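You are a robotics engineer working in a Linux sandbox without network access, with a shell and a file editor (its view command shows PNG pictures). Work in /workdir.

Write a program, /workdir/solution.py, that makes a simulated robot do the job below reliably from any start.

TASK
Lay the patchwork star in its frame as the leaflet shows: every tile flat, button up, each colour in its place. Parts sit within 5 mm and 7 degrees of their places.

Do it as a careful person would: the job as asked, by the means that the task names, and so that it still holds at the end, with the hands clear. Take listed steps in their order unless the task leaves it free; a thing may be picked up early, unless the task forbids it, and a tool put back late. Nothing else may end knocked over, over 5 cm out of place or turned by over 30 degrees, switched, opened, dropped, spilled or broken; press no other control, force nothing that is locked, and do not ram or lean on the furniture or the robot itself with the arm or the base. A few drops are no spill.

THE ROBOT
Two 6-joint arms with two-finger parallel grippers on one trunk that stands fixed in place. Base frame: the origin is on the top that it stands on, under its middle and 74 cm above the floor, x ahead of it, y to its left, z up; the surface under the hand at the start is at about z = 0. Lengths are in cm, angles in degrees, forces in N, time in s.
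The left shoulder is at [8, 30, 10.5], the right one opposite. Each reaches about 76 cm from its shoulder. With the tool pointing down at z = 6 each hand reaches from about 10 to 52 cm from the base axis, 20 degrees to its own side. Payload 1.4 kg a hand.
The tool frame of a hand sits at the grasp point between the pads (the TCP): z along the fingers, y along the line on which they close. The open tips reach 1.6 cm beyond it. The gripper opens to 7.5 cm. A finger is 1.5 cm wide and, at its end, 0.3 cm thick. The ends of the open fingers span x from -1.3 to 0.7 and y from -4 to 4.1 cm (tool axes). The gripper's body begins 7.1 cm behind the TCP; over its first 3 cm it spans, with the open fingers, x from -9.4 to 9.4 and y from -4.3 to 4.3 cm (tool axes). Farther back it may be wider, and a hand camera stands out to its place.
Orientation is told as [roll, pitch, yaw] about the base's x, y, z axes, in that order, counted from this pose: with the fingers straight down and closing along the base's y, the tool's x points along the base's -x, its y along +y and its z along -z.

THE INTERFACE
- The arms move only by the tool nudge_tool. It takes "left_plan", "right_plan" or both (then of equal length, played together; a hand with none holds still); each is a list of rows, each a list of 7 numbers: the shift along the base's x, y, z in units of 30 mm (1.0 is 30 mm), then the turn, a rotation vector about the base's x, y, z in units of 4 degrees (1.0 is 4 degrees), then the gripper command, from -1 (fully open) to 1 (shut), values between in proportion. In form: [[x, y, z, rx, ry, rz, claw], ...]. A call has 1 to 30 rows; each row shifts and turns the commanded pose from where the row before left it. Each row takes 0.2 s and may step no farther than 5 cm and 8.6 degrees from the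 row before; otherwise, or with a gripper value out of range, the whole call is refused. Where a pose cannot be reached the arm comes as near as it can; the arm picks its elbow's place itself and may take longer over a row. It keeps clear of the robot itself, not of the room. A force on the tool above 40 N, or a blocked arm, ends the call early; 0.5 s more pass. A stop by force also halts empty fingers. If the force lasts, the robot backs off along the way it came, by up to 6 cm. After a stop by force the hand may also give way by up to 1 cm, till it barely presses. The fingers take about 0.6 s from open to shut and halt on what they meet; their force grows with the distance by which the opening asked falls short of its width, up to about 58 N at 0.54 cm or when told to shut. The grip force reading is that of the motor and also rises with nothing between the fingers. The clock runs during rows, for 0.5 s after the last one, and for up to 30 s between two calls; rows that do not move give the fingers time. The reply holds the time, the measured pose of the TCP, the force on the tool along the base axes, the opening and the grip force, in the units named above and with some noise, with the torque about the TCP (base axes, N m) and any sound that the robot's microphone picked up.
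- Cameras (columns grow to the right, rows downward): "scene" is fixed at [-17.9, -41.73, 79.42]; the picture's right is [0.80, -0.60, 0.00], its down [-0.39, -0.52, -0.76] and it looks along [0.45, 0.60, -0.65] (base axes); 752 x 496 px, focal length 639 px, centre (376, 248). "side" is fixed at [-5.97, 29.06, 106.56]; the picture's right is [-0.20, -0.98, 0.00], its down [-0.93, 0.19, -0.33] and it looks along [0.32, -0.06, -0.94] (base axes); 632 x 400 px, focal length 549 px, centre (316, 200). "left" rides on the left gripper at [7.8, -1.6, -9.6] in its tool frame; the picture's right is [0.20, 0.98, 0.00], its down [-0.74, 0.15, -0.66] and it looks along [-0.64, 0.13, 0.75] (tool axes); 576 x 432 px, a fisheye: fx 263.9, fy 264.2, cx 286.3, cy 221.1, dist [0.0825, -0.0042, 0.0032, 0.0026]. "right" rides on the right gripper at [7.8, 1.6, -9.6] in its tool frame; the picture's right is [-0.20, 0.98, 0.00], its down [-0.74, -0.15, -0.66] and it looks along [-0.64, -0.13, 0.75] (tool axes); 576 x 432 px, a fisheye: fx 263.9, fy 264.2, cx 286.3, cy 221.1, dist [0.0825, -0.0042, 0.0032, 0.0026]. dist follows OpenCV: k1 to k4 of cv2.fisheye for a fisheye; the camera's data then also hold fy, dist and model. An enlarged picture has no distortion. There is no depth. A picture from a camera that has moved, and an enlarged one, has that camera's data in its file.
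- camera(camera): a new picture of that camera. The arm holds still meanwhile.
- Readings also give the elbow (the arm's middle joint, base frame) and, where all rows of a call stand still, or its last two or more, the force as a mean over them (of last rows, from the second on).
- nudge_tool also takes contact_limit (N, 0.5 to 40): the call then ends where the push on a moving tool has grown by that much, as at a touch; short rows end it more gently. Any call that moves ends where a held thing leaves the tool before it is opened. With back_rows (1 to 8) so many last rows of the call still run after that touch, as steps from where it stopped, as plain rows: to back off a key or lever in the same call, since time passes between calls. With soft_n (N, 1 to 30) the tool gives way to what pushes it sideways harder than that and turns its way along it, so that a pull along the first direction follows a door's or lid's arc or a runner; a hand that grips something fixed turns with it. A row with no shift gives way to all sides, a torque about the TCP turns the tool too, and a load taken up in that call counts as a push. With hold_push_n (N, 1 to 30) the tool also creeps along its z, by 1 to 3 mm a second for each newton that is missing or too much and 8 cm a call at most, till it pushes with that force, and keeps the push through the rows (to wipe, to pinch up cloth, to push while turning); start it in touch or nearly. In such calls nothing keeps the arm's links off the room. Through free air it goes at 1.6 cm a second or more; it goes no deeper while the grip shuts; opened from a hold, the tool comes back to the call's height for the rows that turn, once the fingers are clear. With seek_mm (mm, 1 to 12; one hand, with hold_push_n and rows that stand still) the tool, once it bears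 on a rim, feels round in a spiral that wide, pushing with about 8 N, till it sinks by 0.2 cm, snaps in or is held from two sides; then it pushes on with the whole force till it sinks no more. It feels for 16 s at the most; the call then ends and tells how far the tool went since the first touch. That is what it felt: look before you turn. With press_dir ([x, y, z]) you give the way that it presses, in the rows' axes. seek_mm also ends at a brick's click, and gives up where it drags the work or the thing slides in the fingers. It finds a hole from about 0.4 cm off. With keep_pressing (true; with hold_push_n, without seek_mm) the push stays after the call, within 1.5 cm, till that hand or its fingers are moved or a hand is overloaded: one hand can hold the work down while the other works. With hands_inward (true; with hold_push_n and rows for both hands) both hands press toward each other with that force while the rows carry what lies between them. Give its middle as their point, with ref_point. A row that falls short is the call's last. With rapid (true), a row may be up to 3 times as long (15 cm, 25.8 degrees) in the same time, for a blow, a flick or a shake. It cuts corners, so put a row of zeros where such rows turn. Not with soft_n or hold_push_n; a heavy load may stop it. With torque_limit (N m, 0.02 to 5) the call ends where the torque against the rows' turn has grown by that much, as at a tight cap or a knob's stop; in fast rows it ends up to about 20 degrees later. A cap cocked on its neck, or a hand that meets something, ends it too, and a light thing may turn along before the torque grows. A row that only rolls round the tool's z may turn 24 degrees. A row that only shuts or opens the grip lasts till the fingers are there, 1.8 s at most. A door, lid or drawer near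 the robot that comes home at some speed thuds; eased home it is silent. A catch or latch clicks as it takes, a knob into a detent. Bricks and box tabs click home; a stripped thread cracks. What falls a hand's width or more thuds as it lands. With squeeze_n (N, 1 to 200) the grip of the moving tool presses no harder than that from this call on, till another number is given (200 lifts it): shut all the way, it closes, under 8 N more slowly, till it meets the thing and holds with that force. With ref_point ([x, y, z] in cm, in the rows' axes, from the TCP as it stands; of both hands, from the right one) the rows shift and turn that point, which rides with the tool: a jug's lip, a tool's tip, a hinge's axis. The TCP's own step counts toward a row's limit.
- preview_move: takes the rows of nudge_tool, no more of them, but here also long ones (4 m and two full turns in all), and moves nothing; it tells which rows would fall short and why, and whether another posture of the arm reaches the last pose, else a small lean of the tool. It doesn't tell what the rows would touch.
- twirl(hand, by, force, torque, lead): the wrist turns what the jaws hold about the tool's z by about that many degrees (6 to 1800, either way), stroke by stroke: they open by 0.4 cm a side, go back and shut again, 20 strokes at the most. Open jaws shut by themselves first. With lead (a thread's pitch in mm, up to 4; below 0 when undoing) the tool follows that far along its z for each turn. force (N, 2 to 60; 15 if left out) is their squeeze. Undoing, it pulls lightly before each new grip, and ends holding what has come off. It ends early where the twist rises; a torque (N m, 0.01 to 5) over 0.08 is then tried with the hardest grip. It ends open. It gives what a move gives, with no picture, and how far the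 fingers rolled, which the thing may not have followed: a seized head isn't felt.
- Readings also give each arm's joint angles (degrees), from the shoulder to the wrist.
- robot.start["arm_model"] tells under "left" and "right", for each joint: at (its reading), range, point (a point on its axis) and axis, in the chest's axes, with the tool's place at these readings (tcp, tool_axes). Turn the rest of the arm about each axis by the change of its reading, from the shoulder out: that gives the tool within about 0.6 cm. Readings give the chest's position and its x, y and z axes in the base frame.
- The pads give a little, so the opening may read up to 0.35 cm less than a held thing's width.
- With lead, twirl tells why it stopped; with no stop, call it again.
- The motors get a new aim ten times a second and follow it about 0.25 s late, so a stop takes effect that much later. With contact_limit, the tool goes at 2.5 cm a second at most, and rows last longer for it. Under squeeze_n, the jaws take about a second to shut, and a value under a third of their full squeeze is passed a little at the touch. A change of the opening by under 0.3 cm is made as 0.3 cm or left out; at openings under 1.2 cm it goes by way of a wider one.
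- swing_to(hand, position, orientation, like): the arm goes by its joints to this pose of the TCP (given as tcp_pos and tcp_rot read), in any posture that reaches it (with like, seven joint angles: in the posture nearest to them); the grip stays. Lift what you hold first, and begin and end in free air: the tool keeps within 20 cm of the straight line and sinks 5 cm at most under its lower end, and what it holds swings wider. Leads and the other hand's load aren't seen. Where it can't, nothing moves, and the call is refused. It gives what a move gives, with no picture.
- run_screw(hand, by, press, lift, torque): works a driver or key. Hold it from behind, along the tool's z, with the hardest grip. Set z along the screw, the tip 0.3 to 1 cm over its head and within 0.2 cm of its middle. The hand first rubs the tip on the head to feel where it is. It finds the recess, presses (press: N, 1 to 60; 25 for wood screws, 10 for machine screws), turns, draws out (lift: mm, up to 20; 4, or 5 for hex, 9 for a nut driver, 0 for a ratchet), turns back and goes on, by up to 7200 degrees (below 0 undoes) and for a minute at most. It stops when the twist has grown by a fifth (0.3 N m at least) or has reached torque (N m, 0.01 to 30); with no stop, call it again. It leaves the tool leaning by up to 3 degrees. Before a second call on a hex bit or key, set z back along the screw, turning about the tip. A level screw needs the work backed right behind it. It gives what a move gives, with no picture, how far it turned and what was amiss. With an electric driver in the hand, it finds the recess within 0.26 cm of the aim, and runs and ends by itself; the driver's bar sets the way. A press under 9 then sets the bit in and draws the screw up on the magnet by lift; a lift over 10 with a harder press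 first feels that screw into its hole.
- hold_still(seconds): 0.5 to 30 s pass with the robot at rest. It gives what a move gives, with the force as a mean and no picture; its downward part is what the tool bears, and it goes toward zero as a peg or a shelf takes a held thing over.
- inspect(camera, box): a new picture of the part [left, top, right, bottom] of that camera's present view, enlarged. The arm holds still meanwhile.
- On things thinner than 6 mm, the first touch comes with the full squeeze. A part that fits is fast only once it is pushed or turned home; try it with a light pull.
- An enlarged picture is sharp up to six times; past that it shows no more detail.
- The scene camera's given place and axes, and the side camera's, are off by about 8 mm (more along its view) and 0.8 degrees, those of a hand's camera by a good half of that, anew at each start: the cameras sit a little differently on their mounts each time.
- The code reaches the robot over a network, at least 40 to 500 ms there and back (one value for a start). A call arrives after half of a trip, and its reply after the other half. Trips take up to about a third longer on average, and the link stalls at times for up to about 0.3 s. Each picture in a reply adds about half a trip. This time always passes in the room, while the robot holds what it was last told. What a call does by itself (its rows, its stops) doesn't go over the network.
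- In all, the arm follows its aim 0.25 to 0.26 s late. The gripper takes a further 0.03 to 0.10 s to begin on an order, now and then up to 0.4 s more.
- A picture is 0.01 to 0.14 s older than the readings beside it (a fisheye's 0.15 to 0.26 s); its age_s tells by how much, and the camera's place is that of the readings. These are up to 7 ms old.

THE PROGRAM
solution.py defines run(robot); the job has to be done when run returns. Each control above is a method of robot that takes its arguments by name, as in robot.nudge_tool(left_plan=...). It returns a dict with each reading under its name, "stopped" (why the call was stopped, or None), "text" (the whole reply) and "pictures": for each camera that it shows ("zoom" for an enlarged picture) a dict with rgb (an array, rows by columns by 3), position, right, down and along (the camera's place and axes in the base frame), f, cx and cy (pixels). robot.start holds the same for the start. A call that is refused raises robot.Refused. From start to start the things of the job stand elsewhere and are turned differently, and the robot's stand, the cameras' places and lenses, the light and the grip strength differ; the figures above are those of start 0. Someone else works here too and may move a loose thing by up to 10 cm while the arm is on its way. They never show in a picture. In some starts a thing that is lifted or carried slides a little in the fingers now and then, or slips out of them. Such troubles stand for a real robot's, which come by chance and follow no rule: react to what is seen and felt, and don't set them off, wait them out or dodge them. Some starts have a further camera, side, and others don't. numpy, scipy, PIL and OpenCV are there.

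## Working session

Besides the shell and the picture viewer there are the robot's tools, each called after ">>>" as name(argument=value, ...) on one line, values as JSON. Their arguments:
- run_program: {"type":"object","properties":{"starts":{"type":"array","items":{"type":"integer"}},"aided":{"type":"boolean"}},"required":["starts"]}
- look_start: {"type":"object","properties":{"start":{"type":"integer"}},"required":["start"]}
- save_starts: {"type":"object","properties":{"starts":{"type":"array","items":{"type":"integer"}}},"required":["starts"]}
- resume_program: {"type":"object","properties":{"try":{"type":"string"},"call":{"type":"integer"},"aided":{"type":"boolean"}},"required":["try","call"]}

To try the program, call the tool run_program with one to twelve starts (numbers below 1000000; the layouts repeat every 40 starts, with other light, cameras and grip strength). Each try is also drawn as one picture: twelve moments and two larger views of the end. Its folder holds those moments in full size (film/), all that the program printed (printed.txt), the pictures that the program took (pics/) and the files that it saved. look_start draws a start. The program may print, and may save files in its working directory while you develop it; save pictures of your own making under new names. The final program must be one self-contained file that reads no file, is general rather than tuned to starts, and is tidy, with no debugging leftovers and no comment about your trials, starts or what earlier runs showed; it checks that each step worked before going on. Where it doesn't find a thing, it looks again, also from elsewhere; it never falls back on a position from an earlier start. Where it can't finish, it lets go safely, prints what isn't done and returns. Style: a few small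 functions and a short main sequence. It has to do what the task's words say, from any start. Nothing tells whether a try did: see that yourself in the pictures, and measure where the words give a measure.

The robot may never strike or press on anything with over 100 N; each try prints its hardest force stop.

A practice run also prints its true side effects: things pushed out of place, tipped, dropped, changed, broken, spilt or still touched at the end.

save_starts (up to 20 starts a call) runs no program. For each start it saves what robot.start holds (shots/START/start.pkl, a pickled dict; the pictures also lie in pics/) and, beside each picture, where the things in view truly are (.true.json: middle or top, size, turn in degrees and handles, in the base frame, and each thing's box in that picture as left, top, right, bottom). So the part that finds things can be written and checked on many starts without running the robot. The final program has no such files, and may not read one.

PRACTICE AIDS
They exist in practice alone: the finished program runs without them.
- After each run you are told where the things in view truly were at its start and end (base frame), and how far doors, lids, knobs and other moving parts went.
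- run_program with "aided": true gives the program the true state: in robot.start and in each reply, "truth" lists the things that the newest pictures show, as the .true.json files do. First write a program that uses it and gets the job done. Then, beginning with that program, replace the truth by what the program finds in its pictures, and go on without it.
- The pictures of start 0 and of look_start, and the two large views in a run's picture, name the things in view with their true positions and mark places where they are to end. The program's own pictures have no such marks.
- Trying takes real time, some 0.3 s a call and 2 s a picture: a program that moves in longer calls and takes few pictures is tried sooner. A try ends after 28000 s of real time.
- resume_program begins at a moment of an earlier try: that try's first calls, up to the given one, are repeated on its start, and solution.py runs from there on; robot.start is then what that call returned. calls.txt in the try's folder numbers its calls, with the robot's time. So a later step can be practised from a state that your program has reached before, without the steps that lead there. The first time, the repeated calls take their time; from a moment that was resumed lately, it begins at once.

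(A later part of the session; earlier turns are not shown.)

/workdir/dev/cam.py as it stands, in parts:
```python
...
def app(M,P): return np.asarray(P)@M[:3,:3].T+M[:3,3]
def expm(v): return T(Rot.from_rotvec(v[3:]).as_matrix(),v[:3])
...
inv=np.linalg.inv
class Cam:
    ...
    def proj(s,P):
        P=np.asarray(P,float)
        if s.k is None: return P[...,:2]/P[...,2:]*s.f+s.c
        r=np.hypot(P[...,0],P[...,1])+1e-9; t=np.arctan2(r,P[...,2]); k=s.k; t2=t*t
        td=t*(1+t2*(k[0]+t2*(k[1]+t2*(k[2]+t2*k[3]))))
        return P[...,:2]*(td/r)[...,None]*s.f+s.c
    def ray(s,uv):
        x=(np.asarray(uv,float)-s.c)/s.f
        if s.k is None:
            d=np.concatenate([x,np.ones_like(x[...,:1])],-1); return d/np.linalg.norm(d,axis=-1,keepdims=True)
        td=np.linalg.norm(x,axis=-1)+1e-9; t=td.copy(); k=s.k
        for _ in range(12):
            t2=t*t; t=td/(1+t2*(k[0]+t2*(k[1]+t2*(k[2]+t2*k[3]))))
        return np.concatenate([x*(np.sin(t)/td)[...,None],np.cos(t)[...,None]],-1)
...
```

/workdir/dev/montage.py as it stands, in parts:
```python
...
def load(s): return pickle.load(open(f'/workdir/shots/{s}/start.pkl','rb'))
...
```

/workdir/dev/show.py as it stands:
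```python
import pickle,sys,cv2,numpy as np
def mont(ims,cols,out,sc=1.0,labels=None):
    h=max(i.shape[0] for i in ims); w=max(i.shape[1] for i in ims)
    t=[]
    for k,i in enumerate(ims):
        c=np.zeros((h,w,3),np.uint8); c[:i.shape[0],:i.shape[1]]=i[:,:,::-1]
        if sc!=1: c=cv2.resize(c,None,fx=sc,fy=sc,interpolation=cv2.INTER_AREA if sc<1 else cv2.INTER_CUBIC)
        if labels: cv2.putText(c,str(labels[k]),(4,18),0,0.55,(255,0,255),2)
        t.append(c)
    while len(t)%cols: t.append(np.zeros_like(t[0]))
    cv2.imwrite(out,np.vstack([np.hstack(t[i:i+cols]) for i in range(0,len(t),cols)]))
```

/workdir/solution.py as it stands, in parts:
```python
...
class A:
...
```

```bash
cd /workdir/dev; cat > arm.py <<'E'
import numpy as np, pickle, cv2
from scipy.spatial.transform import Rotation as Rot
def T(R=np.eye(3),p=(0,0,0)):
    M=np.eye(4); M[:3,:3]=R; M[:3,3]=p; return M
def rot(ax,d): return Rot.from_euler(ax,d,degrees=True).as_matrix()
DOWN=np.diag([-1.,1,-1])
def pose(p,yaw=0,lean=0): return T(rot('z',yaw)@rot('y',-lean)@DOWN,p)
UPPER,FORE,LINK,SH,HZ=26.4,25.22,7.4,2.0,10.5
WRIST=np.array([-4.4,0,-16.62])
def ik(M,base):
    W=M[:3,3]+M[:3,:3]@WRIST-base
    a=np.arctan2(W[1],W[0]); R=rot('z',-np.degrees(a))@M[:3,:3]
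    pitch=np.arctan2(R[0,2],-R[2,2]); side=np.arcsin(R[1,2])
    X=(rot('y',-np.degrees(pitch))@rot('x',np.degrees(side))).T@R@DOWN
    r=np.hypot(W[0],W[1])-SH-LINK*np.sin(pitch); z=W[2]+LINK*np.cos(pitch)
    d=np.hypot(r,z); c=(UPPER**2+FORE**2-d*d)/(2*UPPER*FORE)
    if abs(c)>=1: return None
    el=np.pi-np.arccos(c); up=np.arctan2(z,r)+np.arcsin(FORE*np.sin(el)/d)
    return np.degrees([a,np.pi/2-up,el,up-el-pitch,side,np.arctan2(X[1,0],X[0,0])])
def fk(q,base):
    up=np.radians(90-q[1]); fo=up-np.radians(q[2]); pitch=fo-np.radians(q[3])
    r=SH+UPPER*np.cos(up)+FORE*np.cos(fo)+LINK*np.sin(pitch); z=UPPER*np.sin(up)+FORE*np.sin(fo)-LINK*np.cos(pitch)
    R=rot('z',q[0])@rot('y',-np.degrees(pitch))@rot('x',q[4])@rot('z',q[5])@DOWN
    return T(R,base+rot('z',q[0])@[r,0,z]-R@WRIST)
BASE={'left':np.array([6,30,HZ]),'right':np.array([6,-30,HZ])}
E
python3 - <<'E'
from arm import *
from cam import Cam
np.set_printoptions(suppress=True,linewidth=200,precision=2)
for s in (0,):
    L=pickle.load(open(f'../runs/005_start{s}/log.pkl','rb'))
    for l in [l for l in L if l[2]=='pose' and l[0]=='move'][1::4]:
        rep=l[5]; M=T(rot('xyz',rep['left_tcp_rot'])@DOWN,rep['left_tcp_pos'])
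        q=ik(M,BASE['left']); print(q,rep['left_joint angles'],abs(fk(q,BASE['left'])-M).max())
for s in (0,29):
    rep=pickle.load(open(f'../shots/{s}/start.pkl','rb'))
    M=T(rot('xyz',rep['right_tcp_rot'])@DOWN,rep['right_tcp_pos']); print(ik(M,BASE['right']),rep['right_joint angles'])
import json
p=json.load(open('../runs/004_start0/pics/004_zoom.json')); p['rgb']=None; c=Cam(p)
def hit(c,uv,z):
    d=c.T[:3,:3]@c.ray(np.array(uv,float)); return c.T[:3,3]+d*(z-c.T[2,3])/d[2]
print(hit(c,(104,278),0),hit(c,(393,484),0))
for z in (20,22,24,26,28): print(z,hit(c,(220,24),z),hit(c,(566,189),z))
E
```

```text
[-8.2  -1.09 93.65 -2.85 -0.75 50.81] [8.2, -1.1, 0.0, 107.4, 73.4, 89.3, 50.7] 8.881784197001252e-15
[-20.35   1.27  90.87  -2.15  -0.76 -22.15] [20.4, 1.2, 0.0, 104.6, 74.1, 89.3, -22.2] 7.105427357601002e-15
[ -8.29   0.81 105.48 -15.08  -0.69  50.78] [8.3, 0.8, 0.0, 119.2, 61.2, 89.3, 50.8] 7.105427357601002e-15
[-20.21   2.87 102.9  -15.28  -0.66 -22.29] [20.2, 2.9, 0.0, 116.6, 61.1, 89.3, -22.3] 3.552713678800501e-15
[-20.74  18.51  83.84 -13.56  -0.74  19.44] [20.7, 18.5, 0.0, 97.6, 62.7, 89.3, 19.5] 7.993605777301127e-15
[ 0.56 25.55 60.1   4.54  0.9  -0.86] [0.5, 25.5, 0.0, 73.9, 80.8, 89.1, 0.9]
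[-62.41  22.37  65.77   2.93  -0.09  61.21] [-62.4, 22.4, 0.0, 79.5, 79.2, 90.1, -61.2]
[54.4  46.25  0.  ] [55.21  2.9   0.  ]
20 [81.33 58.02 20.  ] [81.68  8.84 20.  ]
22 [77.99 54.66 22.  ] [78.33  7.14 22.  ]
24 [74.65 51.3  24.  ] [74.98  5.44 24.  ]
26 [71.31 47.94 26.  ] [71.63  3.74 26.  ]
28 [67.97 44.59 28.  ] [68.27  2.03 28.  ]
```

```bash
cd /workdir; cat > dev/ctl.py <<'E'
LOG=[]
def save(): pickle.dump(LOG,open('log.pkl','wb'))
class Arm:
    def __init__(s,robot,side):
        s.r=robot; s.side=side; s.base=BASE[side]; s.take(robot.start); s.cmd=s.q.copy(); s.g=-1
        s.lead={1:np.array([.4,.95,.6,.8,.75,.8]),-1:-np.array([.4,1.3,1.1,.8,.75,.8])}
    def take(s,rep):
        s.rep=rep; s.M=T(rot('xyz',rep[s.side+'_tcp_rot'])@DOWN,rep[s.side+'_tcp_pos']); s.q=ik(s.M,s.base)
    def rows(s,qs,g):
        rows=[]; A=fk(s.cmd,s.base)
        for q in qs:
            B=fk(q,s.base); rows.append([*((B[:3,3]-A[:3,3])/3),*(np.degrees(Rot.from_matrix(B[:3,:3]@A[:3,:3].T).as_rotvec())/4),g]); A=B
        return [[float(x) for x in r] for r in rows]
    def send(s,qs,g=None,tag='',**kw):
        g=s.g if g is None else g; rows=s.rows(qs,g); q0=s.q
        for i in range(0,len(rows),30):
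            rep=s.r.nudge_tool(**{s.side+'_plan':rows[i:i+30]},**kw)
            ex=[k+':'+str(v) for k,v in rep.items() if ' ' in k and not any(w in k for w in('joint angles','chest','allow','mean force'))]
            if ex or rep['stopped']: print(tag,rep['stopped'],ex)
        s.take(rep); s.cmd=np.array(qs[-1]); s.g=g
        LOG.append(('move',s.side,tag,s.cmd,q0,s.q,{k:v for k,v in rep.items() if k not in('pictures','text')}))
    def line(s,q,still=2,**kw):
        n=1
        while True:
            qs=[s.cmd+(q-s.cmd)*(i+1)/n for i in range(n)]; r=np.array(s.rows(qs,0))
            if np.linalg.norm(r[:,:3],axis=1).max()<1.0 and np.linalg.norm(r[:,3:6],axis=1).max()<2: break
            n+=1
        s.send(qs+[q]*still,**kw)
    def aim(s,q,tag='',k=0.85,tol=0.06):
        e=q-s.q; mid=(s.lead[1]+s.lead[-1])/2; half=(s.lead[1]-s.lead[-1])/2
        cur=s.cmd-s.q-mid
        lead=np.where(abs(e)<tol,cur*0.5,np.sign(e)*np.where((cur*e>0)&(abs(e)<0.6),np.maximum(abs(cur),k*half),k*half))
        q0=s.q; s.line(q+mid+lead,tag=tag)
        for j in range(6):
            d=s.q[j]-q0[j]
            if abs(d)>0.15: s.lead[int(np.sign(d))][j]+=0.3*(s.cmd[j]-s.q[j]-s.lead[int(np.sign(d))][j])
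    def goto(s,M,n=3,tag='',show=False):
        q=ik(M,s.base); o=[]
        for i in range(n):
            s.aim(q,tag); o.append(np.linalg.norm(s.M[:3,3]-M[:3,3]))
        if show: print(tag,np.round(o,2),'dq',(q-s.q).round(2))
    def relax(s,tag='relax'):
        s.line(s.q+(s.lead[1]+s.lead[-1])/2,tag=tag)
    def grip(s,w,**kw): s.send([s.cmd]*4,g=1-2*w/7.5,tag='grip',**kw)
    def pic(s,tag='',box=None):
        rep=s.r.camera(camera=s.side) if box is None else s.r.inspect(camera=s.side,box=box)
        pic=list(rep['pictures'].values())[0]
        LOG.append(('pic',s.side,tag,pic,s.cmd,s.q,{k:v for k,v in s.rep.items() if k not in ('pictures','text')},rep.get('truth')))
        return pic
E
cat dev/arm.py dev/ctl.py > solution.py; cat >> solution.py <<'E'
def run(robot):
    np.set_printoptions(suppress=True,linewidth=250,precision=2)
    a=Arm(robot,'left')
    fr=[t for t in robot.start['truth'] if 'frame' in t['name']][0]['centre']
    c=np.array([fr[0]-2,fr[1],6.5])
    a.goto(pose(c+[0,0,3]),tag='go'); a.goto(pose(c),tag='go'); a.grip(1.5)
    q0=a.q.copy()
    for j in range(6):
        for d in (2,0,-2,0):
            q=q0.copy(); q[j]+=d*(2 if j==5 else 1)
            a.aim(q); a.aim(q); a.pic(f'j{j} {d}')
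            if d==0: a.relax(); a.pic(f'j{j} relax')
    rng=np.random.default_rng(0); p=c.copy()
    for i in range(14):
        p=c+rng.uniform(-1,1,3)*[1,.3,.15][i%3]
        a.goto(pose(p,rng.uniform(-2,2)),5,'fine',True); a.pic('fine')
    print(a.lead)
    if fr[1]>20:
      for z in (3,7):
        for r in (9,11,13,15,17,19):
            line=''
            for roll in range(-110,111,20):
                W=np.array([6+r+4.4*np.cos(np.radians(roll)),30])
                Ms=[]
                B=pose([6+r,30,z],roll); A=fk(a.cmd,a.base)
                rep=robot.preview_move(left_plan=[[*map(float,(B[:3,3]-A[:3,3])/3),*map(float,np.degrees(Rot.from_matrix(B[:3,:3]@A[:3,:3].T).as_rotvec())/4),0.3]])
                ok=rep['text'].startswith('every'); line+=' %4d%s'%(ik(B,a.base)[5],'.' if ok else 'X')
                if not ok and roll in(-10,70) and z==3: print(rep['text'][:250])
            print(z,r,line)
    save()
E
```

```text
(no output)
```

>>> run_program(starts=[0,6], aided=true)

```text
start 0: the program ran to its end; ended at 218 s after 331 calls; force stops 0; side effects: none; picture: runs/006_start0/film.png
truly, at the start (base frame, cm): patchwork frame middle [28.8, 23.3, 1.0], turned -177.0 degrees; pink centre tile middle [43.0, 50.0, 1.7], turned -87.0 degrees; red point tile middle [24.7, 3.6, 1.7], turned -177.0 degrees; red point tile middle [31.9, -11.6, 1.7], turned -94.0 degrees; red point tile middle [39.1, -4.0, 1.7], turned 2.0 degrees; red point tile middle [46.3, 3.6, 1.7], turned 88.0 degrees; blue point tile middle [24.7, -4.0, 1.7], turned -87.0 degrees; blue point tile middle [31.9, 3.6, 1.7], turned -4.0 degrees; blue point tile middle [39.1, -11.6, 1.7], turned 92.0 degrees; blue point tile middle [46.3, -4.0, 1.7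], turned 178.0 degrees; white triangle tile middle [12.0, 56.2, 1.2], turned -19.0 degrees; white triangle tile middle [11.9, 41.4, 1.2], turned 179.0 degrees; white triangle tile middle [32.5, 56.0, 1.7], turned -88.0 degrees; white triangle tile middle [32.5, 44.0, 1.7], turned -92.0 degrees; yellow corner tile middle [24.7, -11.6, 1.7], turned -87.0 degrees; yellow corner tile middle [31.9, -4.0, 1.7], turned -94.0 degrees
truly, at the end (base frame, cm): patchwork frame middle [28.8, 23.3, 1.0], turned -177.0 degrees; pink centre tile middle [43.0, 50.0, 1.7], turned -87.0 degrees; red point tile middle [24.7, 3.6, 1.7], turned -177.0 degrees; red point tile middle [31.9, -11.6, 1.7], turned -94.0 degrees; red point tile middle [39.1, -4.0, 1.7], turned 2.0 degrees; red point tile middle [46.3, 3.6, 1.7], turned 88.0 degrees; blue point tile middle [24.7, -4.0, 1.7], turned -87.0 degrees; blue point tile middle [31.9, 3.6, 1.7], turned -4.0 degrees; blue point tile middle [39.1, -11.6, 1.7], turned 92.0 degrees; blue point tile middle [46.3, -4.0, 1.7], turned 178.0 degrees; white triangle tile middle [12.0, 56.2, 1.2], turned -19.0 degrees; white triangle tile middle [11.9, 41.4, 1.2], turned 179.0 degrees; white triangle tile middle [32.5, 56.0, 1.7], turned -88.0 degrees; white triangle tile middle [32.5, 44.0, 1.7], turned -92.0 degrees; yellow corner tile middle [24.7, -11.6, 1.7], turned -87.0 degrees; yellow corner tile middle [31.9, -4.0, 1.7], turned -94.0 degrees
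 dq [ 0.07  0.15 -0.03  0.06 -0.14 -0.14]
fine [0.21 0.08 0.1  0.03 0.06] dq [-0.03 -0.03  0.07 -0.16 -0.07  0.08]
fine [0.05 0.02 0.1  0.07 0.02] dq [-0.    0.08 -0.03  0.05 -0.03  0.1 ]
fine [0.26 0.12 0.1  0.19 0.16] dq [ 0.06 -0.02  0.2   0.11 -0.07 -0.1 ]
fine [0.24 0.04 0.04 0.08 0.05] dq [-0.07  0.05  0.01  0.04 -0.02 -0.03]
{1: array([0.39, 0.84, 0.71, 0.54, 0.39, 0.8 ]), -1: array([-0.34, -1.16, -1.09, -0.85, -0.54, -0.72])}
left hand would fall short: row 1 (row 1: the arm would meet the robot's body; short by 6.4 cm and 4.0 degrees; no clear posture reaches the last pose from here)
left hand would fall short: row 1 (row 1: the arm would meet the robot's body; short by 1.9 cm and 9.0 degrees; no clear posture reaches the last pose from here; it does with the tool turned by [-6.0, 14.0, 0.0] degrees about the base axes)
3 9   -81X  -63X  -48X  -34X  -20X   -6X    6X   20.   34X   48X   63X   81X
left hand would fall short: row 1 (row 1: the arm would meet the robot's body; short by 5.0 cm and 3.0 degrees; no clear posture reaches the last pose from here; it does with the tool turned by [-17.0, 25.0, 0.0] degrees about the base axes)
3 11   -86.  -68.  -51.  -36X  -21X   -7X    7X   21.   36.   51.   68.   86X
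left hand would fall short: row 1 (row 1: the arm would meet the robot's body; short by 3.7 cm and 3.0 degrees; no clear posture reaches the last pose from here; it does with the tool turned by [-17.0, 25.0, 0.0] degrees about the base axes)
3 13   -90.  -71.  -54.  -37.  -22X   -7X    7X   22.   37.   54.   71.   90.
left hand would fall short: row 1 (row 1: the arm would meet the robot's body; short by 2.0 cm and 2.0 degrees; no clear posture reaches the last pose from here; it does with the tool turned by [-9.0, 12.0, 0.0] degrees about the base axes)
3 15   -92.  -73.  -55.  -39.  -23X   -7X    7.   23.   39.   55.   73.   92.
3 17   -95.  -75.  -57.  -40.  -23.   -7.    7.   23.   40.   57.   75.   95.
3 19   -96.  -76.  -58.  -41.  -24.   -8.    8.   24.   41.   58.   76.   96.
7 9   -81X  -63X  -48X  -34X  -20X   -6X    6X   20.   34.   48X   63X   81X
7 11   -86.  -68.  -51.  -36.  -21X   -7X    7X   21.   36.   51.   68.   86.
7 13   -90.  -71.  -54.  -37.  -22X   -7X    7.   22.   37.   54.   71.   90.
7 15   -92.  -73.  -55.  -39.  -23.   -7.    7.   23.   39.   55.   73.   92.
7 17   -95.  -75.  -57.  -40.  -23.   -7.    7.   23.   40.   57.   75.   95.
7 19   -96.  -76.  -58.  -41.  -24.   -8.    8.   24.   41.   58.   76.   96.

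start 6: the program ran to its end; ended at 206 s after 187 calls; force stops 0; side effects: none; picture: runs/006_start6/film.png
truly, at the start (base frame, cm): patchwork frame middle [24.9, -1.3, 1.0], turned -89.0 degrees; pink centre tile middle [38.0, 25.0, 1.7], turned -87.0 degrees; red point tile middle [19.7, -21.4, 1.7], turned -177.0 degrees; red point tile middle [26.9, -36.6, 1.7], turned -94.0 degrees; red point tile middle [34.1, -29.0, 1.7], turned 2.0 degrees; red point tile middle [41.3, -21.4, 1.7], turned 88.0 degrees; blue point tile middle [19.7, -29.0, 1.7], turned -87.0 degrees; blue point tile middle [26.9, -21.4, 1.7], turned -4.0 degrees; blue point tile middle [34.1, -36.6, 1.7], turned 92.0 degrees; blue point tile middle [41.3, -29.0, 1.7], turned 178.0 degrees; white triangle tile middle [20.0, 31.0, 1.7], turned -87.0 degrees; white triangle tile middle [4.3, 16.1, 1.2], turned 80.0 degrees; white triangle tile middle [27.5, 31.0, 1.7], turned -88.0 degrees; white triangle tile middle [24.0, 20.4, 1.7], turned -1.0 degrees; yellow corner tile middle [19.7, -36.6, 1.7], turned -87.0 degrees; yellow corner tile middle [26.9, -29.0, 1.7], turned -94.0 degrees
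truly, at the end (base frame, cm): patchwork frame middle [24.9, -1.3, 1.0], turned -89.0 degrees; pink centre tile middle [38.0, 25.0, 1.7], turned -87.0 degrees; red point tile middle [19.7, -21.4, 1.7], turned -177.0 degrees; red point tile middle [26.9, -36.6, 1.7], turned -94.0 degrees; red point tile middle [34.1, -29.0, 1.7], turned 2.0 degrees; red point tile middle [41.3, -21.4, 1.7], turned 88.0 degrees; blue point tile middle [19.7, -29.0, 1.7], turned -87.0 degrees; blue point tile middle [26.9, -21.4, 1.7], turned -4.0 degrees; blue point tile middle [34.1, -36.6, 1.7], turned 92.0 degrees; blue point tile middle [41.3, -29.0, 1.7], turned 178.0 degrees; white triangle tile middle [20.0, 31.0, 1.7], turned -87.0 degrees; white triangle tile middle [4.3, 16.1, 1.2], turned 80.0 degrees; white triangle tile middle [27.5, 31.0, 1.7], turned -88.0 degrees; white triangle tile middle [24.0, 20.4, 1.7], turned -1.0 degrees; yellow corner tile middle [19.7, -36.6, 1.7], turned -87.0 degrees; yellow corner tile middle [26.9, -29.0, 1.7], turned -94.0 degrees
fine [0.22 0.11 0.06 0.07 0.03] dq [ 0.01  0.13 -0.11  0.12 -0.02  0.06]
fine [0.28 0.07 0.16 0.08 0.06] dq [ 0.04  0.04 -0.09 -0.03 -0.06 -0.02]
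fine [0.15 0.13 0.11 0.05 0.06] dq [ 0.03  0.08  0.    0.05 -0.02 -0.02]
fine [0.2  0.12 0.07 0.09 0.01] dq [-0.   -0.02  0.05 -0.03  0.    0.  ]
fine [0.04 0.17 0.12 0.08 0.05] dq [-0.04 -0.02  0.06  0.05  0.06  0.03]
fine [0.19 0.12 0.09 0.07 0.07] dq [-0.08  0.05 -0.03  0.12 -0.03 -0.03]
fine [0.21 0.2  0.25 0.24 0.13] dq [-0.04 -0.05  0.21  0.03 -0.11  0.06]
fine [0.14 0.11 0.05 0.07 0.05] dq [ 0.01 -0.05  0.03 -0.11  0.02  0.05]
fine [0.17 0.12 0.06 0.08 0.05] dq [-0.03 -0.07  0.01  0.06  0.    0.07]
fine [0.26 0.12 0.1  0.02 0.18] dq [ 0.09  0.05  0.27 -0.04 -0.05 -0.06]
fine [0.31 0.1  0.16 0.07 0.08] dq [-0.08 -0.07 -0.03  0.1   0.    0.03]
fine [0.12 0.05 0.09 0.06 0.07] dq [ 0.09  0.08 -0.11  0.03  0.    0.  ]
fine [0.25 0.1  0.15 0.07 0.12] dq [-0.03  0.12  0.09 -0.13  0.06 -0.11]
fine [0.16 0.07 0.08 0.05 0.05] dq [-0.    0.08 -0.03 -0.05  0.    0.  ]
{1: array([0.23, 1.22, 0.54, 1.25, 0.79, 0.66]), -1: array([-0.33, -1.56, -1.21, -0.3 , -0.57, -0.59])}
```

```bash
cd /workdir; ls runs; cat runs/006_start0/printed.txt | cut -c1-260; cat runs/006_start6/printed.txt | cut -c1-200
```

```text
002_start1
004_start0
005_start0
005_start8
006_start0
006_start6
fine [0.21 0.16 0.05 0.05 0.05] dq [ 0.01  0.   -0.03 -0.05  0.12 -0.04]
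fine [0.34 0.22 0.1  0.06 0.04] dq [ 0.07 -0.01 -0.04  0.06  0.   -0.05]
fine [0.09 0.09 0.11 0.05 0.05] dq [-0.03 -0.   -0.05 -0.04  0.02  0.04]
fine [0.2  0.12 0.11 0.07 0.06] dq [-0.08  0.02  0.07  0.03  0.07  0.08]
fine [0.17 0.13 0.06 0.02 0.03] dq [ 0.11  0.03 -0.03 -0.03 -0.1  -0.12]
fine [0.09 0.08 0.04 0.12 0.08] dq [-0.06 -0.11  0.25 -0.24  0.03  0.05]
fine [0.23 0.2  0.11 0.09 0.04] dq [ 0.04  0.05 -0.1   0.06  0.   -0.12]
fine [0.26 0.17 0.06 0.07 0.03] dq [ 0.04  0.05 -0.01  0.06 -0.02 -0.09]
fine [0.17 0.14 0.06 0.03 0.05] dq [-0.05  0.08  0.   -0.08  0.   -0.01]
fine [0.26 0.1  0.16 0.13 0.04] dq [ 0.07  0.15 -0.03  0.06 -0.14 -0.14]
fine [0.21 0.08 0.1  0.03 0.06] dq [-0.03 -0.03  0.07 -0.16 -0.07  0.08]
fine [0.05 0.02 0.1  0.07 0.02] dq [-0.    0.08 -0.03  0.05 -0.03  0.1 ]
fine [0.26 0.12 0.1  0.19 0.16] dq [ 0.06 -0.02  0.2   0.11 -0.07 -0.1 ]
fine [0.24 0.04 0.04 0.08 0.05] dq [-0.07  0.05  0.01  0.04 -0.02 -0.03]
{1: array([0.39, 0.84, 0.71, 0.54, 0.39, 0.8 ]), -1: array([-0.34, -1.16, -1.09, -0.85, -0.54, -0.72])}
left hand would fall short: row 1 (row 1: the arm would meet the robot's body; short by 6.4 cm and 4.0 degrees; no clear posture reaches the last pose from here)
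left hand would fall short: row 1 (row 1: the arm would meet the robot's body; short by 1.9 cm and 9.0 degrees; no clear posture reaches the last pose from here; it does with the tool turned by [-6.0, 14.0, 0.0] degrees about the base axes)
3 9   -81X  -63X  -48X  -34X  -20X   -6X    6X   20.   34X   48X   63X   81X
left hand would fall short: row 1 (row 1: the arm would meet the robot's body; short by 5.0 cm and 3.0 degrees; no clear posture reaches the last pose from here; it does with the tool turned by [-17.0, 25.0, 0.0] degrees about the base axes)
3 11   -86.  -68.  -51.  -36X  -21X   -7X    7X   21.   36.   51.   68.   86X
left hand would fall short: row 1 (row 1: the arm would meet the robot's body; short by 3.7 cm and 3.0 degrees; no clear posture reaches the last pose from here; it does with the tool turned by [-17.0, 25.0, 0.0] degrees about the base axes)
3 13   -90.  -71.  -54.  -37.  -22X   -7X    7X   22.   37.   54.   71.   90.
left hand would fall short: row 1 (row 1: the arm would meet the robot's body; short by 2.0 cm and 2.0 degrees; no clear posture reaches the last pose from here; it does with the tool turned by [-9.0, 12.0, 0.0] degrees about the base axes)
3 15   -92.  -73.  -55.  -39.  -23X   -7X    7.   23.   39.   55.   73.   92.
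3 17   -95.  -75.  -57.  -40.  -23.   -7.    7.   23.   40.   57.   75.   95.
3 19   -96.  -76.  -58.  -41.  -24.   -8.    8.   24.   41.   58.   76.   96.
7 9   -81X  -63X  -48X  -34X  -20X   -6X    6X   20.   34.   48X   63X   81X
7 11   -86.  -68.  -51.  -36.  -21X   -7X    7X   21.   36.   51.   68.   86.
7 13   -90.  -71.  -54.  -37.  -22X   -7X    7.   22.   37.   54.   71.   90.
7 15   -92.  -73.  -55.  -39.  -23.   -7.    7.   23.   39.   55.   73.   92.
7 17   -95.  -75.  -57.  -40.  -23.   -7.    7.   23.   40.   57.   75.   95.
7 19   -96.  -76.  -58.  -41.  -24.   -8.    8.   24.   41.   58.   76.   96.
fine [0.22 0.11 0.06 0.07 0.03] dq [ 0.01  0.13 -0.11  0.12 -0.02  0.06]
fine [0.28 0.07 0.16 0.08 0.06] dq [ 0.04  0.04 -0.09 -0.03 -0.06 -0.02]
fine [0.15 0.13 0.11 0.05 0.06] dq [ 0.03  0.08  0.    0.05 -0.02 -0.02]
fine [0.2  0.12 0.07 0.09 0.01] dq [-0.   -0.02  0.05 -0.03  0.    0.  ]
fine [0.04 0.17 0.12 0.08 0.05] dq [-0.04 -0.02  0.06  0.05  0.06  0.03]
fine [0.19 0.12 0.09 0.07 0.07] dq [-0.08  0.05 -0.03  0.12 -0.03 -0.03]
fine [0.21 0.2  0.25 0.24 0.13] dq [-0.04 -0.05  0.21  0.03 -0.11  0.06]
fine [0.14 0.11 0.05 0.07 0.05] dq [ 0.01 -0.05  0.03 -0.11  0.02  0.05]
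fine [0.17 0.12 0.06 0.08 0.05] dq [-0.03 -0.07  0.01  0.06  0.    0.07]
fine [0.26 0.12 0.1  0.02 0.18] dq [ 0.09  0.05  0.27 -0.04 -0.05 -0.06]
fine [0.31 0.1  0.16 0.07 0.08] dq [-0.08 -0.07 -0.03  0.1   0.    0.03]
fine [0.12 0.05 0.09 0.06 0.07] dq [ 0.09  0.08 -0.11  0.03  0.    0.  ]
fine [0.25 0.1  0.15 0.07 0.12] dq [-0.03  0.12  0.09 -0.13  0.06 -0.11]
fine [0.16 0.07 0.08 0.05 0.05] dq [-0.    0.08 -0.03 -0.05  0.    0.  ]
{1: array([0.23, 1.22, 0.54, 1.25, 0.79, 0.66]), -1: array([-0.33, -1.56, -1.21, -0.3 , -0.57, -0.59])}
```

```bash
cd /workdir/dev; python3 - <<'E'
from cam import *
from show import *
L=pickle.load(open('../runs/005_start0/log.pkl','rb'))
P=[l for l in L if l[0]=='pic']
mx=np.max([l[3]['rgb'] for l in P[:20]],0)
ims=[]
for im in (mx,P[22][3]['rgb']):
    g=(255*(im/255.)**0.6).astype(np.uint8)[160:432,80:470]
    g=cv2.resize(g,None,fx=3,fy=3,interpolation=cv2.INTER_CUBIC)
    for x in range(80,470,20):
        cv2.line(g,((x-80)*3+1,0),((x-80)*3+1,8),(255,255,0)); cv2.putText(g,str(x),((x-80)*3-10,20),0,0.35,(255,255,0))
    for y in range(160,432,20):
        cv2.line(g,(0,(y-160)*3+1),(8,(y-160)*3+1),(255,255,0)); cv2.putText(g,str(y),(10,(y-160)*3+5),0,0.35,(255,255,0))
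    ims.append(g)
mont(ims,1,'../out/a.png')
E
```

```text
(no output)
```

View /workdir/out/a.png

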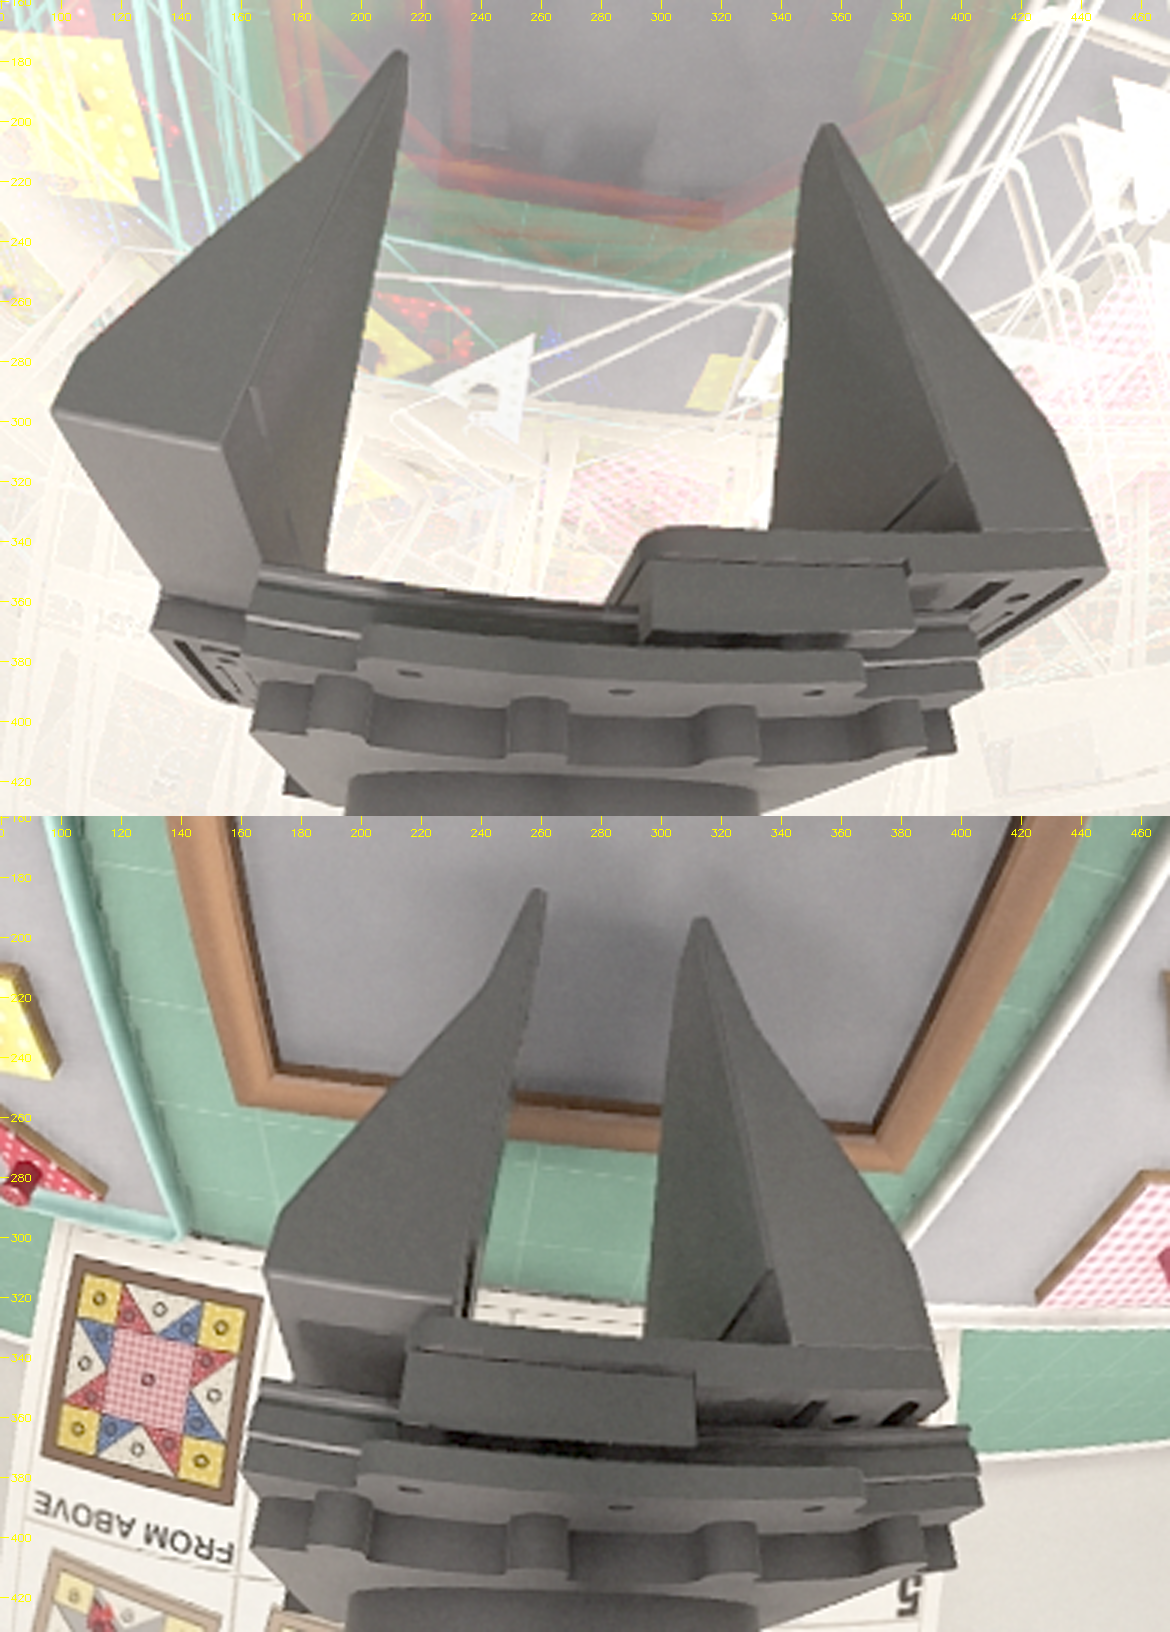

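```bash
cd /workdir/dev; cat > fing.py <<'E'
from cam import *
from show import *
from base import rpy
from scipy.ndimage import gaussian_filter1d
np.set_printoptions(suppress=True,linewidth=200,precision=2)
def nominal(side):
    s=1 if side=='left' else -1
    R=np.array([[0.2*s,0.98,0],[-0.74,0.15*s,-0.66],[-0.643,0.133*s,0.754]]).T
    return T(Rot.from_matrix(R).as_matrix(),[7.8,-1.6*s,-9.65])
L=pickle.load(open('../runs/005_start0/log.pkl','rb')); P=[l for l in L if l[0]=='pic']
c=Cam(P[0][3])
obs=[(7.5,-1,0,213,176.7),(7.5,-1,1,187.3,208.3),(7.5,-1,2,106,277.7),(7.5,1,0,356.3,201.3),(7.5,1,1,376.7,234),(7.5,1,2,432.7,305),
(2.6,-1,0,259,184),(2.6,-1,1,240,218.7),(2.6,-1,2,173.3,293),(2.6,1,0,314,193.7),(2.6,1,1,330.7,229.7),(2.6,1,2,382.7,303),(7.5,1,3,347.7,218.3),(2.6,1,3,307,208),(7.5,-1,3,216,190),(7.5,1,4,336.3,336),(2.6,1,4,294.3,333)]
def r(v):
    M=inv(nominal('left')@expm(v[:6])); V=v[6:].reshape(-1,3)
    o=[c.proj(app(M,np.array([V[k,0],s*(w/2+V[k,1]),V[k,2]])))-[u,vv] for w,s,k,u,vv in obs]
    return np.r_[np.ravel(o),v[:3]/0.5,v[3:6]/0.005,(V[0,2]-1.6)*20,V[3:,1]*20]
x=least_squares(r,np.r_[np.zeros(6),0,0.15,1.6,0.5,.7,0,1,2.5,-5,-1,0,1,-5,0,-7]); print(x.x[:6],x.x[6:].reshape(-1,3),x.fun)
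V=x.x[6:].reshape(-1,3)
def samp(img,uv):
    sh=uv.shape[:-1]; m=uv.reshape(-1,1,2).astype(np.float32)
    return cv2.remap(img,m,None,cv2.INTER_LINEAR,borderValue=np.nan).reshape(*sh,-1)
# outline: inner far low, inner far tip, tip in, tip out, kink, elbow
O=np.array([V[4],V[3],V[0]*[1,0,1],V[0]+[0,0.12,0],V[1],V[2]])
def outline(O,w):
    A=[];B=[];Pp=[]
    for s in (1,-1):
        Q=O*[1,s,1]+[0,s*w/2,0]
        for i,n in ((0,14),(2,1),(3,5),(4,12)):
            a,b=(Q[i],Q[i+1]) if s>0 else (Q[i+1],Q[i])
            for t in (np.arange(n)+0.5)/n*0.8+0.1: Pp.append(a+t*(b-a)); A.append(b-a)
    A=np.array(A); return np.array(Pp),A/np.linalg.norm(A,axis=1)[:,None]
def meas(c,M,O,w,reach):
    P,D=outline(O,w); uv=c.proj(app(M,P)); tg=c.proj(app(M,P+0.01*D))-uv; tg/=np.linalg.norm(tg,axis=1)[:,None]
    n=np.c_[tg[:,1],-tg[:,0]]; t=np.arange(-reach-3,reach+3.01,0.25)
    f=c.rgb.astype(np.float32).max(2)
    pr=np.mean([samp(f,uv[:,None]+t[None,:,None]*n[:,None]+k*tg[:,None])[...,0] for k in (-1,0,1)],0)
    d=gaussian_filter1d(pr,3,axis=1,order=1)[:,12:-12]*4
    ins=pr[:,:-24]; dark=np.median(f[365:400,240:330])
    d=np.minimum(d,25+d*0.01)*(ins<dark*1.8+5) if reach>3 else d
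    i=d.argmax(1); return uv+t[12:-12][i,None]*n,n,d.max(1)>4
data=[]
for s in range(40):
    d=pickle.load(open(f'../shots/{s}/start.pkl','rb'))
    for side in ('left','right'): data.append([s,side,[(Cam(d['pictures'][side]),7.5)],np.zeros(6)])
for k,s in ((0,0),(16,8)):
    P=[l for l in pickle.load(open(f'../runs/005_start{s}/log.pkl','rb')) if l[0]=='pic']
    data[k][2]+=[(Cam(l[3]),l[4]['left_gripper_width']) for l in P[20:23]]
def res(v,O,side,ms):
    M=inv(nominal(side)@expm(v))
    return np.concatenate([((c.proj(app(M,outline(O,w)[0]))-uv)*n).sum(1)*ok for c,w,(uv,n,ok) in ms]+[v[:3]/0.5,v[3:]/0.008])
for it,reaches in enumerate(((22,14,8,4),(4,3),(3,),(3,))):
    MS=[]
    for D in data:
        for reach in reaches:
            ms=[(c,w,meas(c,inv(nominal(D[1])@expm(D[3])),O,w,reach)) for c,w in D[2]]
            x=least_squares(res,D[3],args=(O,D[1],ms),loss='cauchy',f_scale=reach/5); D[3]=x.x
        MS.append(ms); D[4:]=[np.median(abs(x.fun))]
    off=np.median([(nominal(D[1])@expm(D[3]))[:3,3]-nominal(D[1])[:3,3] for D in data],0); print('off',off,np.median([D[4] for D in data]))
    O0=O.copy()
    x=least_squares(lambda o:np.concatenate([res(D[3],O0+o.reshape(-1,3),D[1],ms)[:-6] for D,ms in zip(data,MS)]+[o*10]),np.zeros(18),loss='cauchy',f_scale=0.6,max_nfev=6)
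    O=O0+x.x.reshape(-1,3); print(O.tolist())
A=np.array([np.r_[(nominal(D[1])@expm(D[3]))[:3,3]-nominal(D[1])[:3,3],np.degrees(D[3][3:]),D[4]] for D in data])
print(A[0::2].mean(0),A[1::2].mean(0),A.std(0),abs(A).max(0),A[:,6]); print(O.round(2))
E
python3 fing.py 2>&1 | cut -c1-400 | grep -v '^\[\[-'
```

```text
[-0.12 -0.04  0.   -0.    0.01  0.01] [[ 0.34  0.11  1.6 ]
 [ 0.04  0.78 -0.72]
 [-0.37  2.77 -4.53]
 [-0.62 -0.04  1.53]
 [-4.98  0.02 -3.6 ]] [-1.52  0.92 -0.99  0.89  4.17 -1.03  0.11 -1.08 -0.11  1.56  0.12  3.53  0.35  0.53  0.45 -1.95 -0.25 -5.27 -0.82 -0.75 -0.74 -0.55  2.83  4.68  0.49 -4.31 -0.94 -0.48 -2.46  4.08  0.7  -0.54 -1.17
  0.46 -0.24 -0.07  0.01 -0.68  2.14  2.65 -0.01 -0.71  0.47]
off [-0.28 -0.03 -0.17] 0.2800893622608497
off [-0.26 -0.05 -0.17] 0.2004494632114191
off [-0.25 -0.01 -0.17] 0.167285805876637
off [-0.24 -0.   -0.16] 0.1866167255795264
[-0.25 -0.02 -0.15 -0.03  0.34  0.71  0.16] [-0.29 -0.03 -0.17 -0.05  0.49 -0.6   0.16] [0.42 0.62 0.42 0.31 2.39 0.76 0.09] [ 1.18  4.91  1.1   1.02 21.49  1.59  0.55] [0.31 0.04 0.09 0.23 0.12 0.21 0.19 0.05 0.2  0.05 0.23 0.09 0.05 0.23 0.15 0.05 0.38 0.15 0.19 0.22 0.25 0.03 0.17 0.25 0.17 0.21 0.21 0.09 0.03 0.18 0.08 0.23 0.22 0.18 0.21 0.2  0.2  0.2  0.19
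 0.24 0.2  0.55 0.08 0.19 0.13 0.21 0.14 0.21 0.19 0.03 0.23 0.22 0.09 0.09 0.19 0.02 0.06 0.2  0.13 0.07 0.08 0.22 0.2  0.24 0.14 0.2  0.23 0.22 0.19 0.05 0.08 0.21 0.04 0.08 0.2  0.03 0.05 0.05
 0.19 0.16]
 [-0.21 -0.15  1.63]
 [-0.11 -0.99  1.15]
 [ 0.35  0.21  1.37]
 [ 0.08  0.85 -1.04]
 [-0.29  2.73 -4.57]]
```

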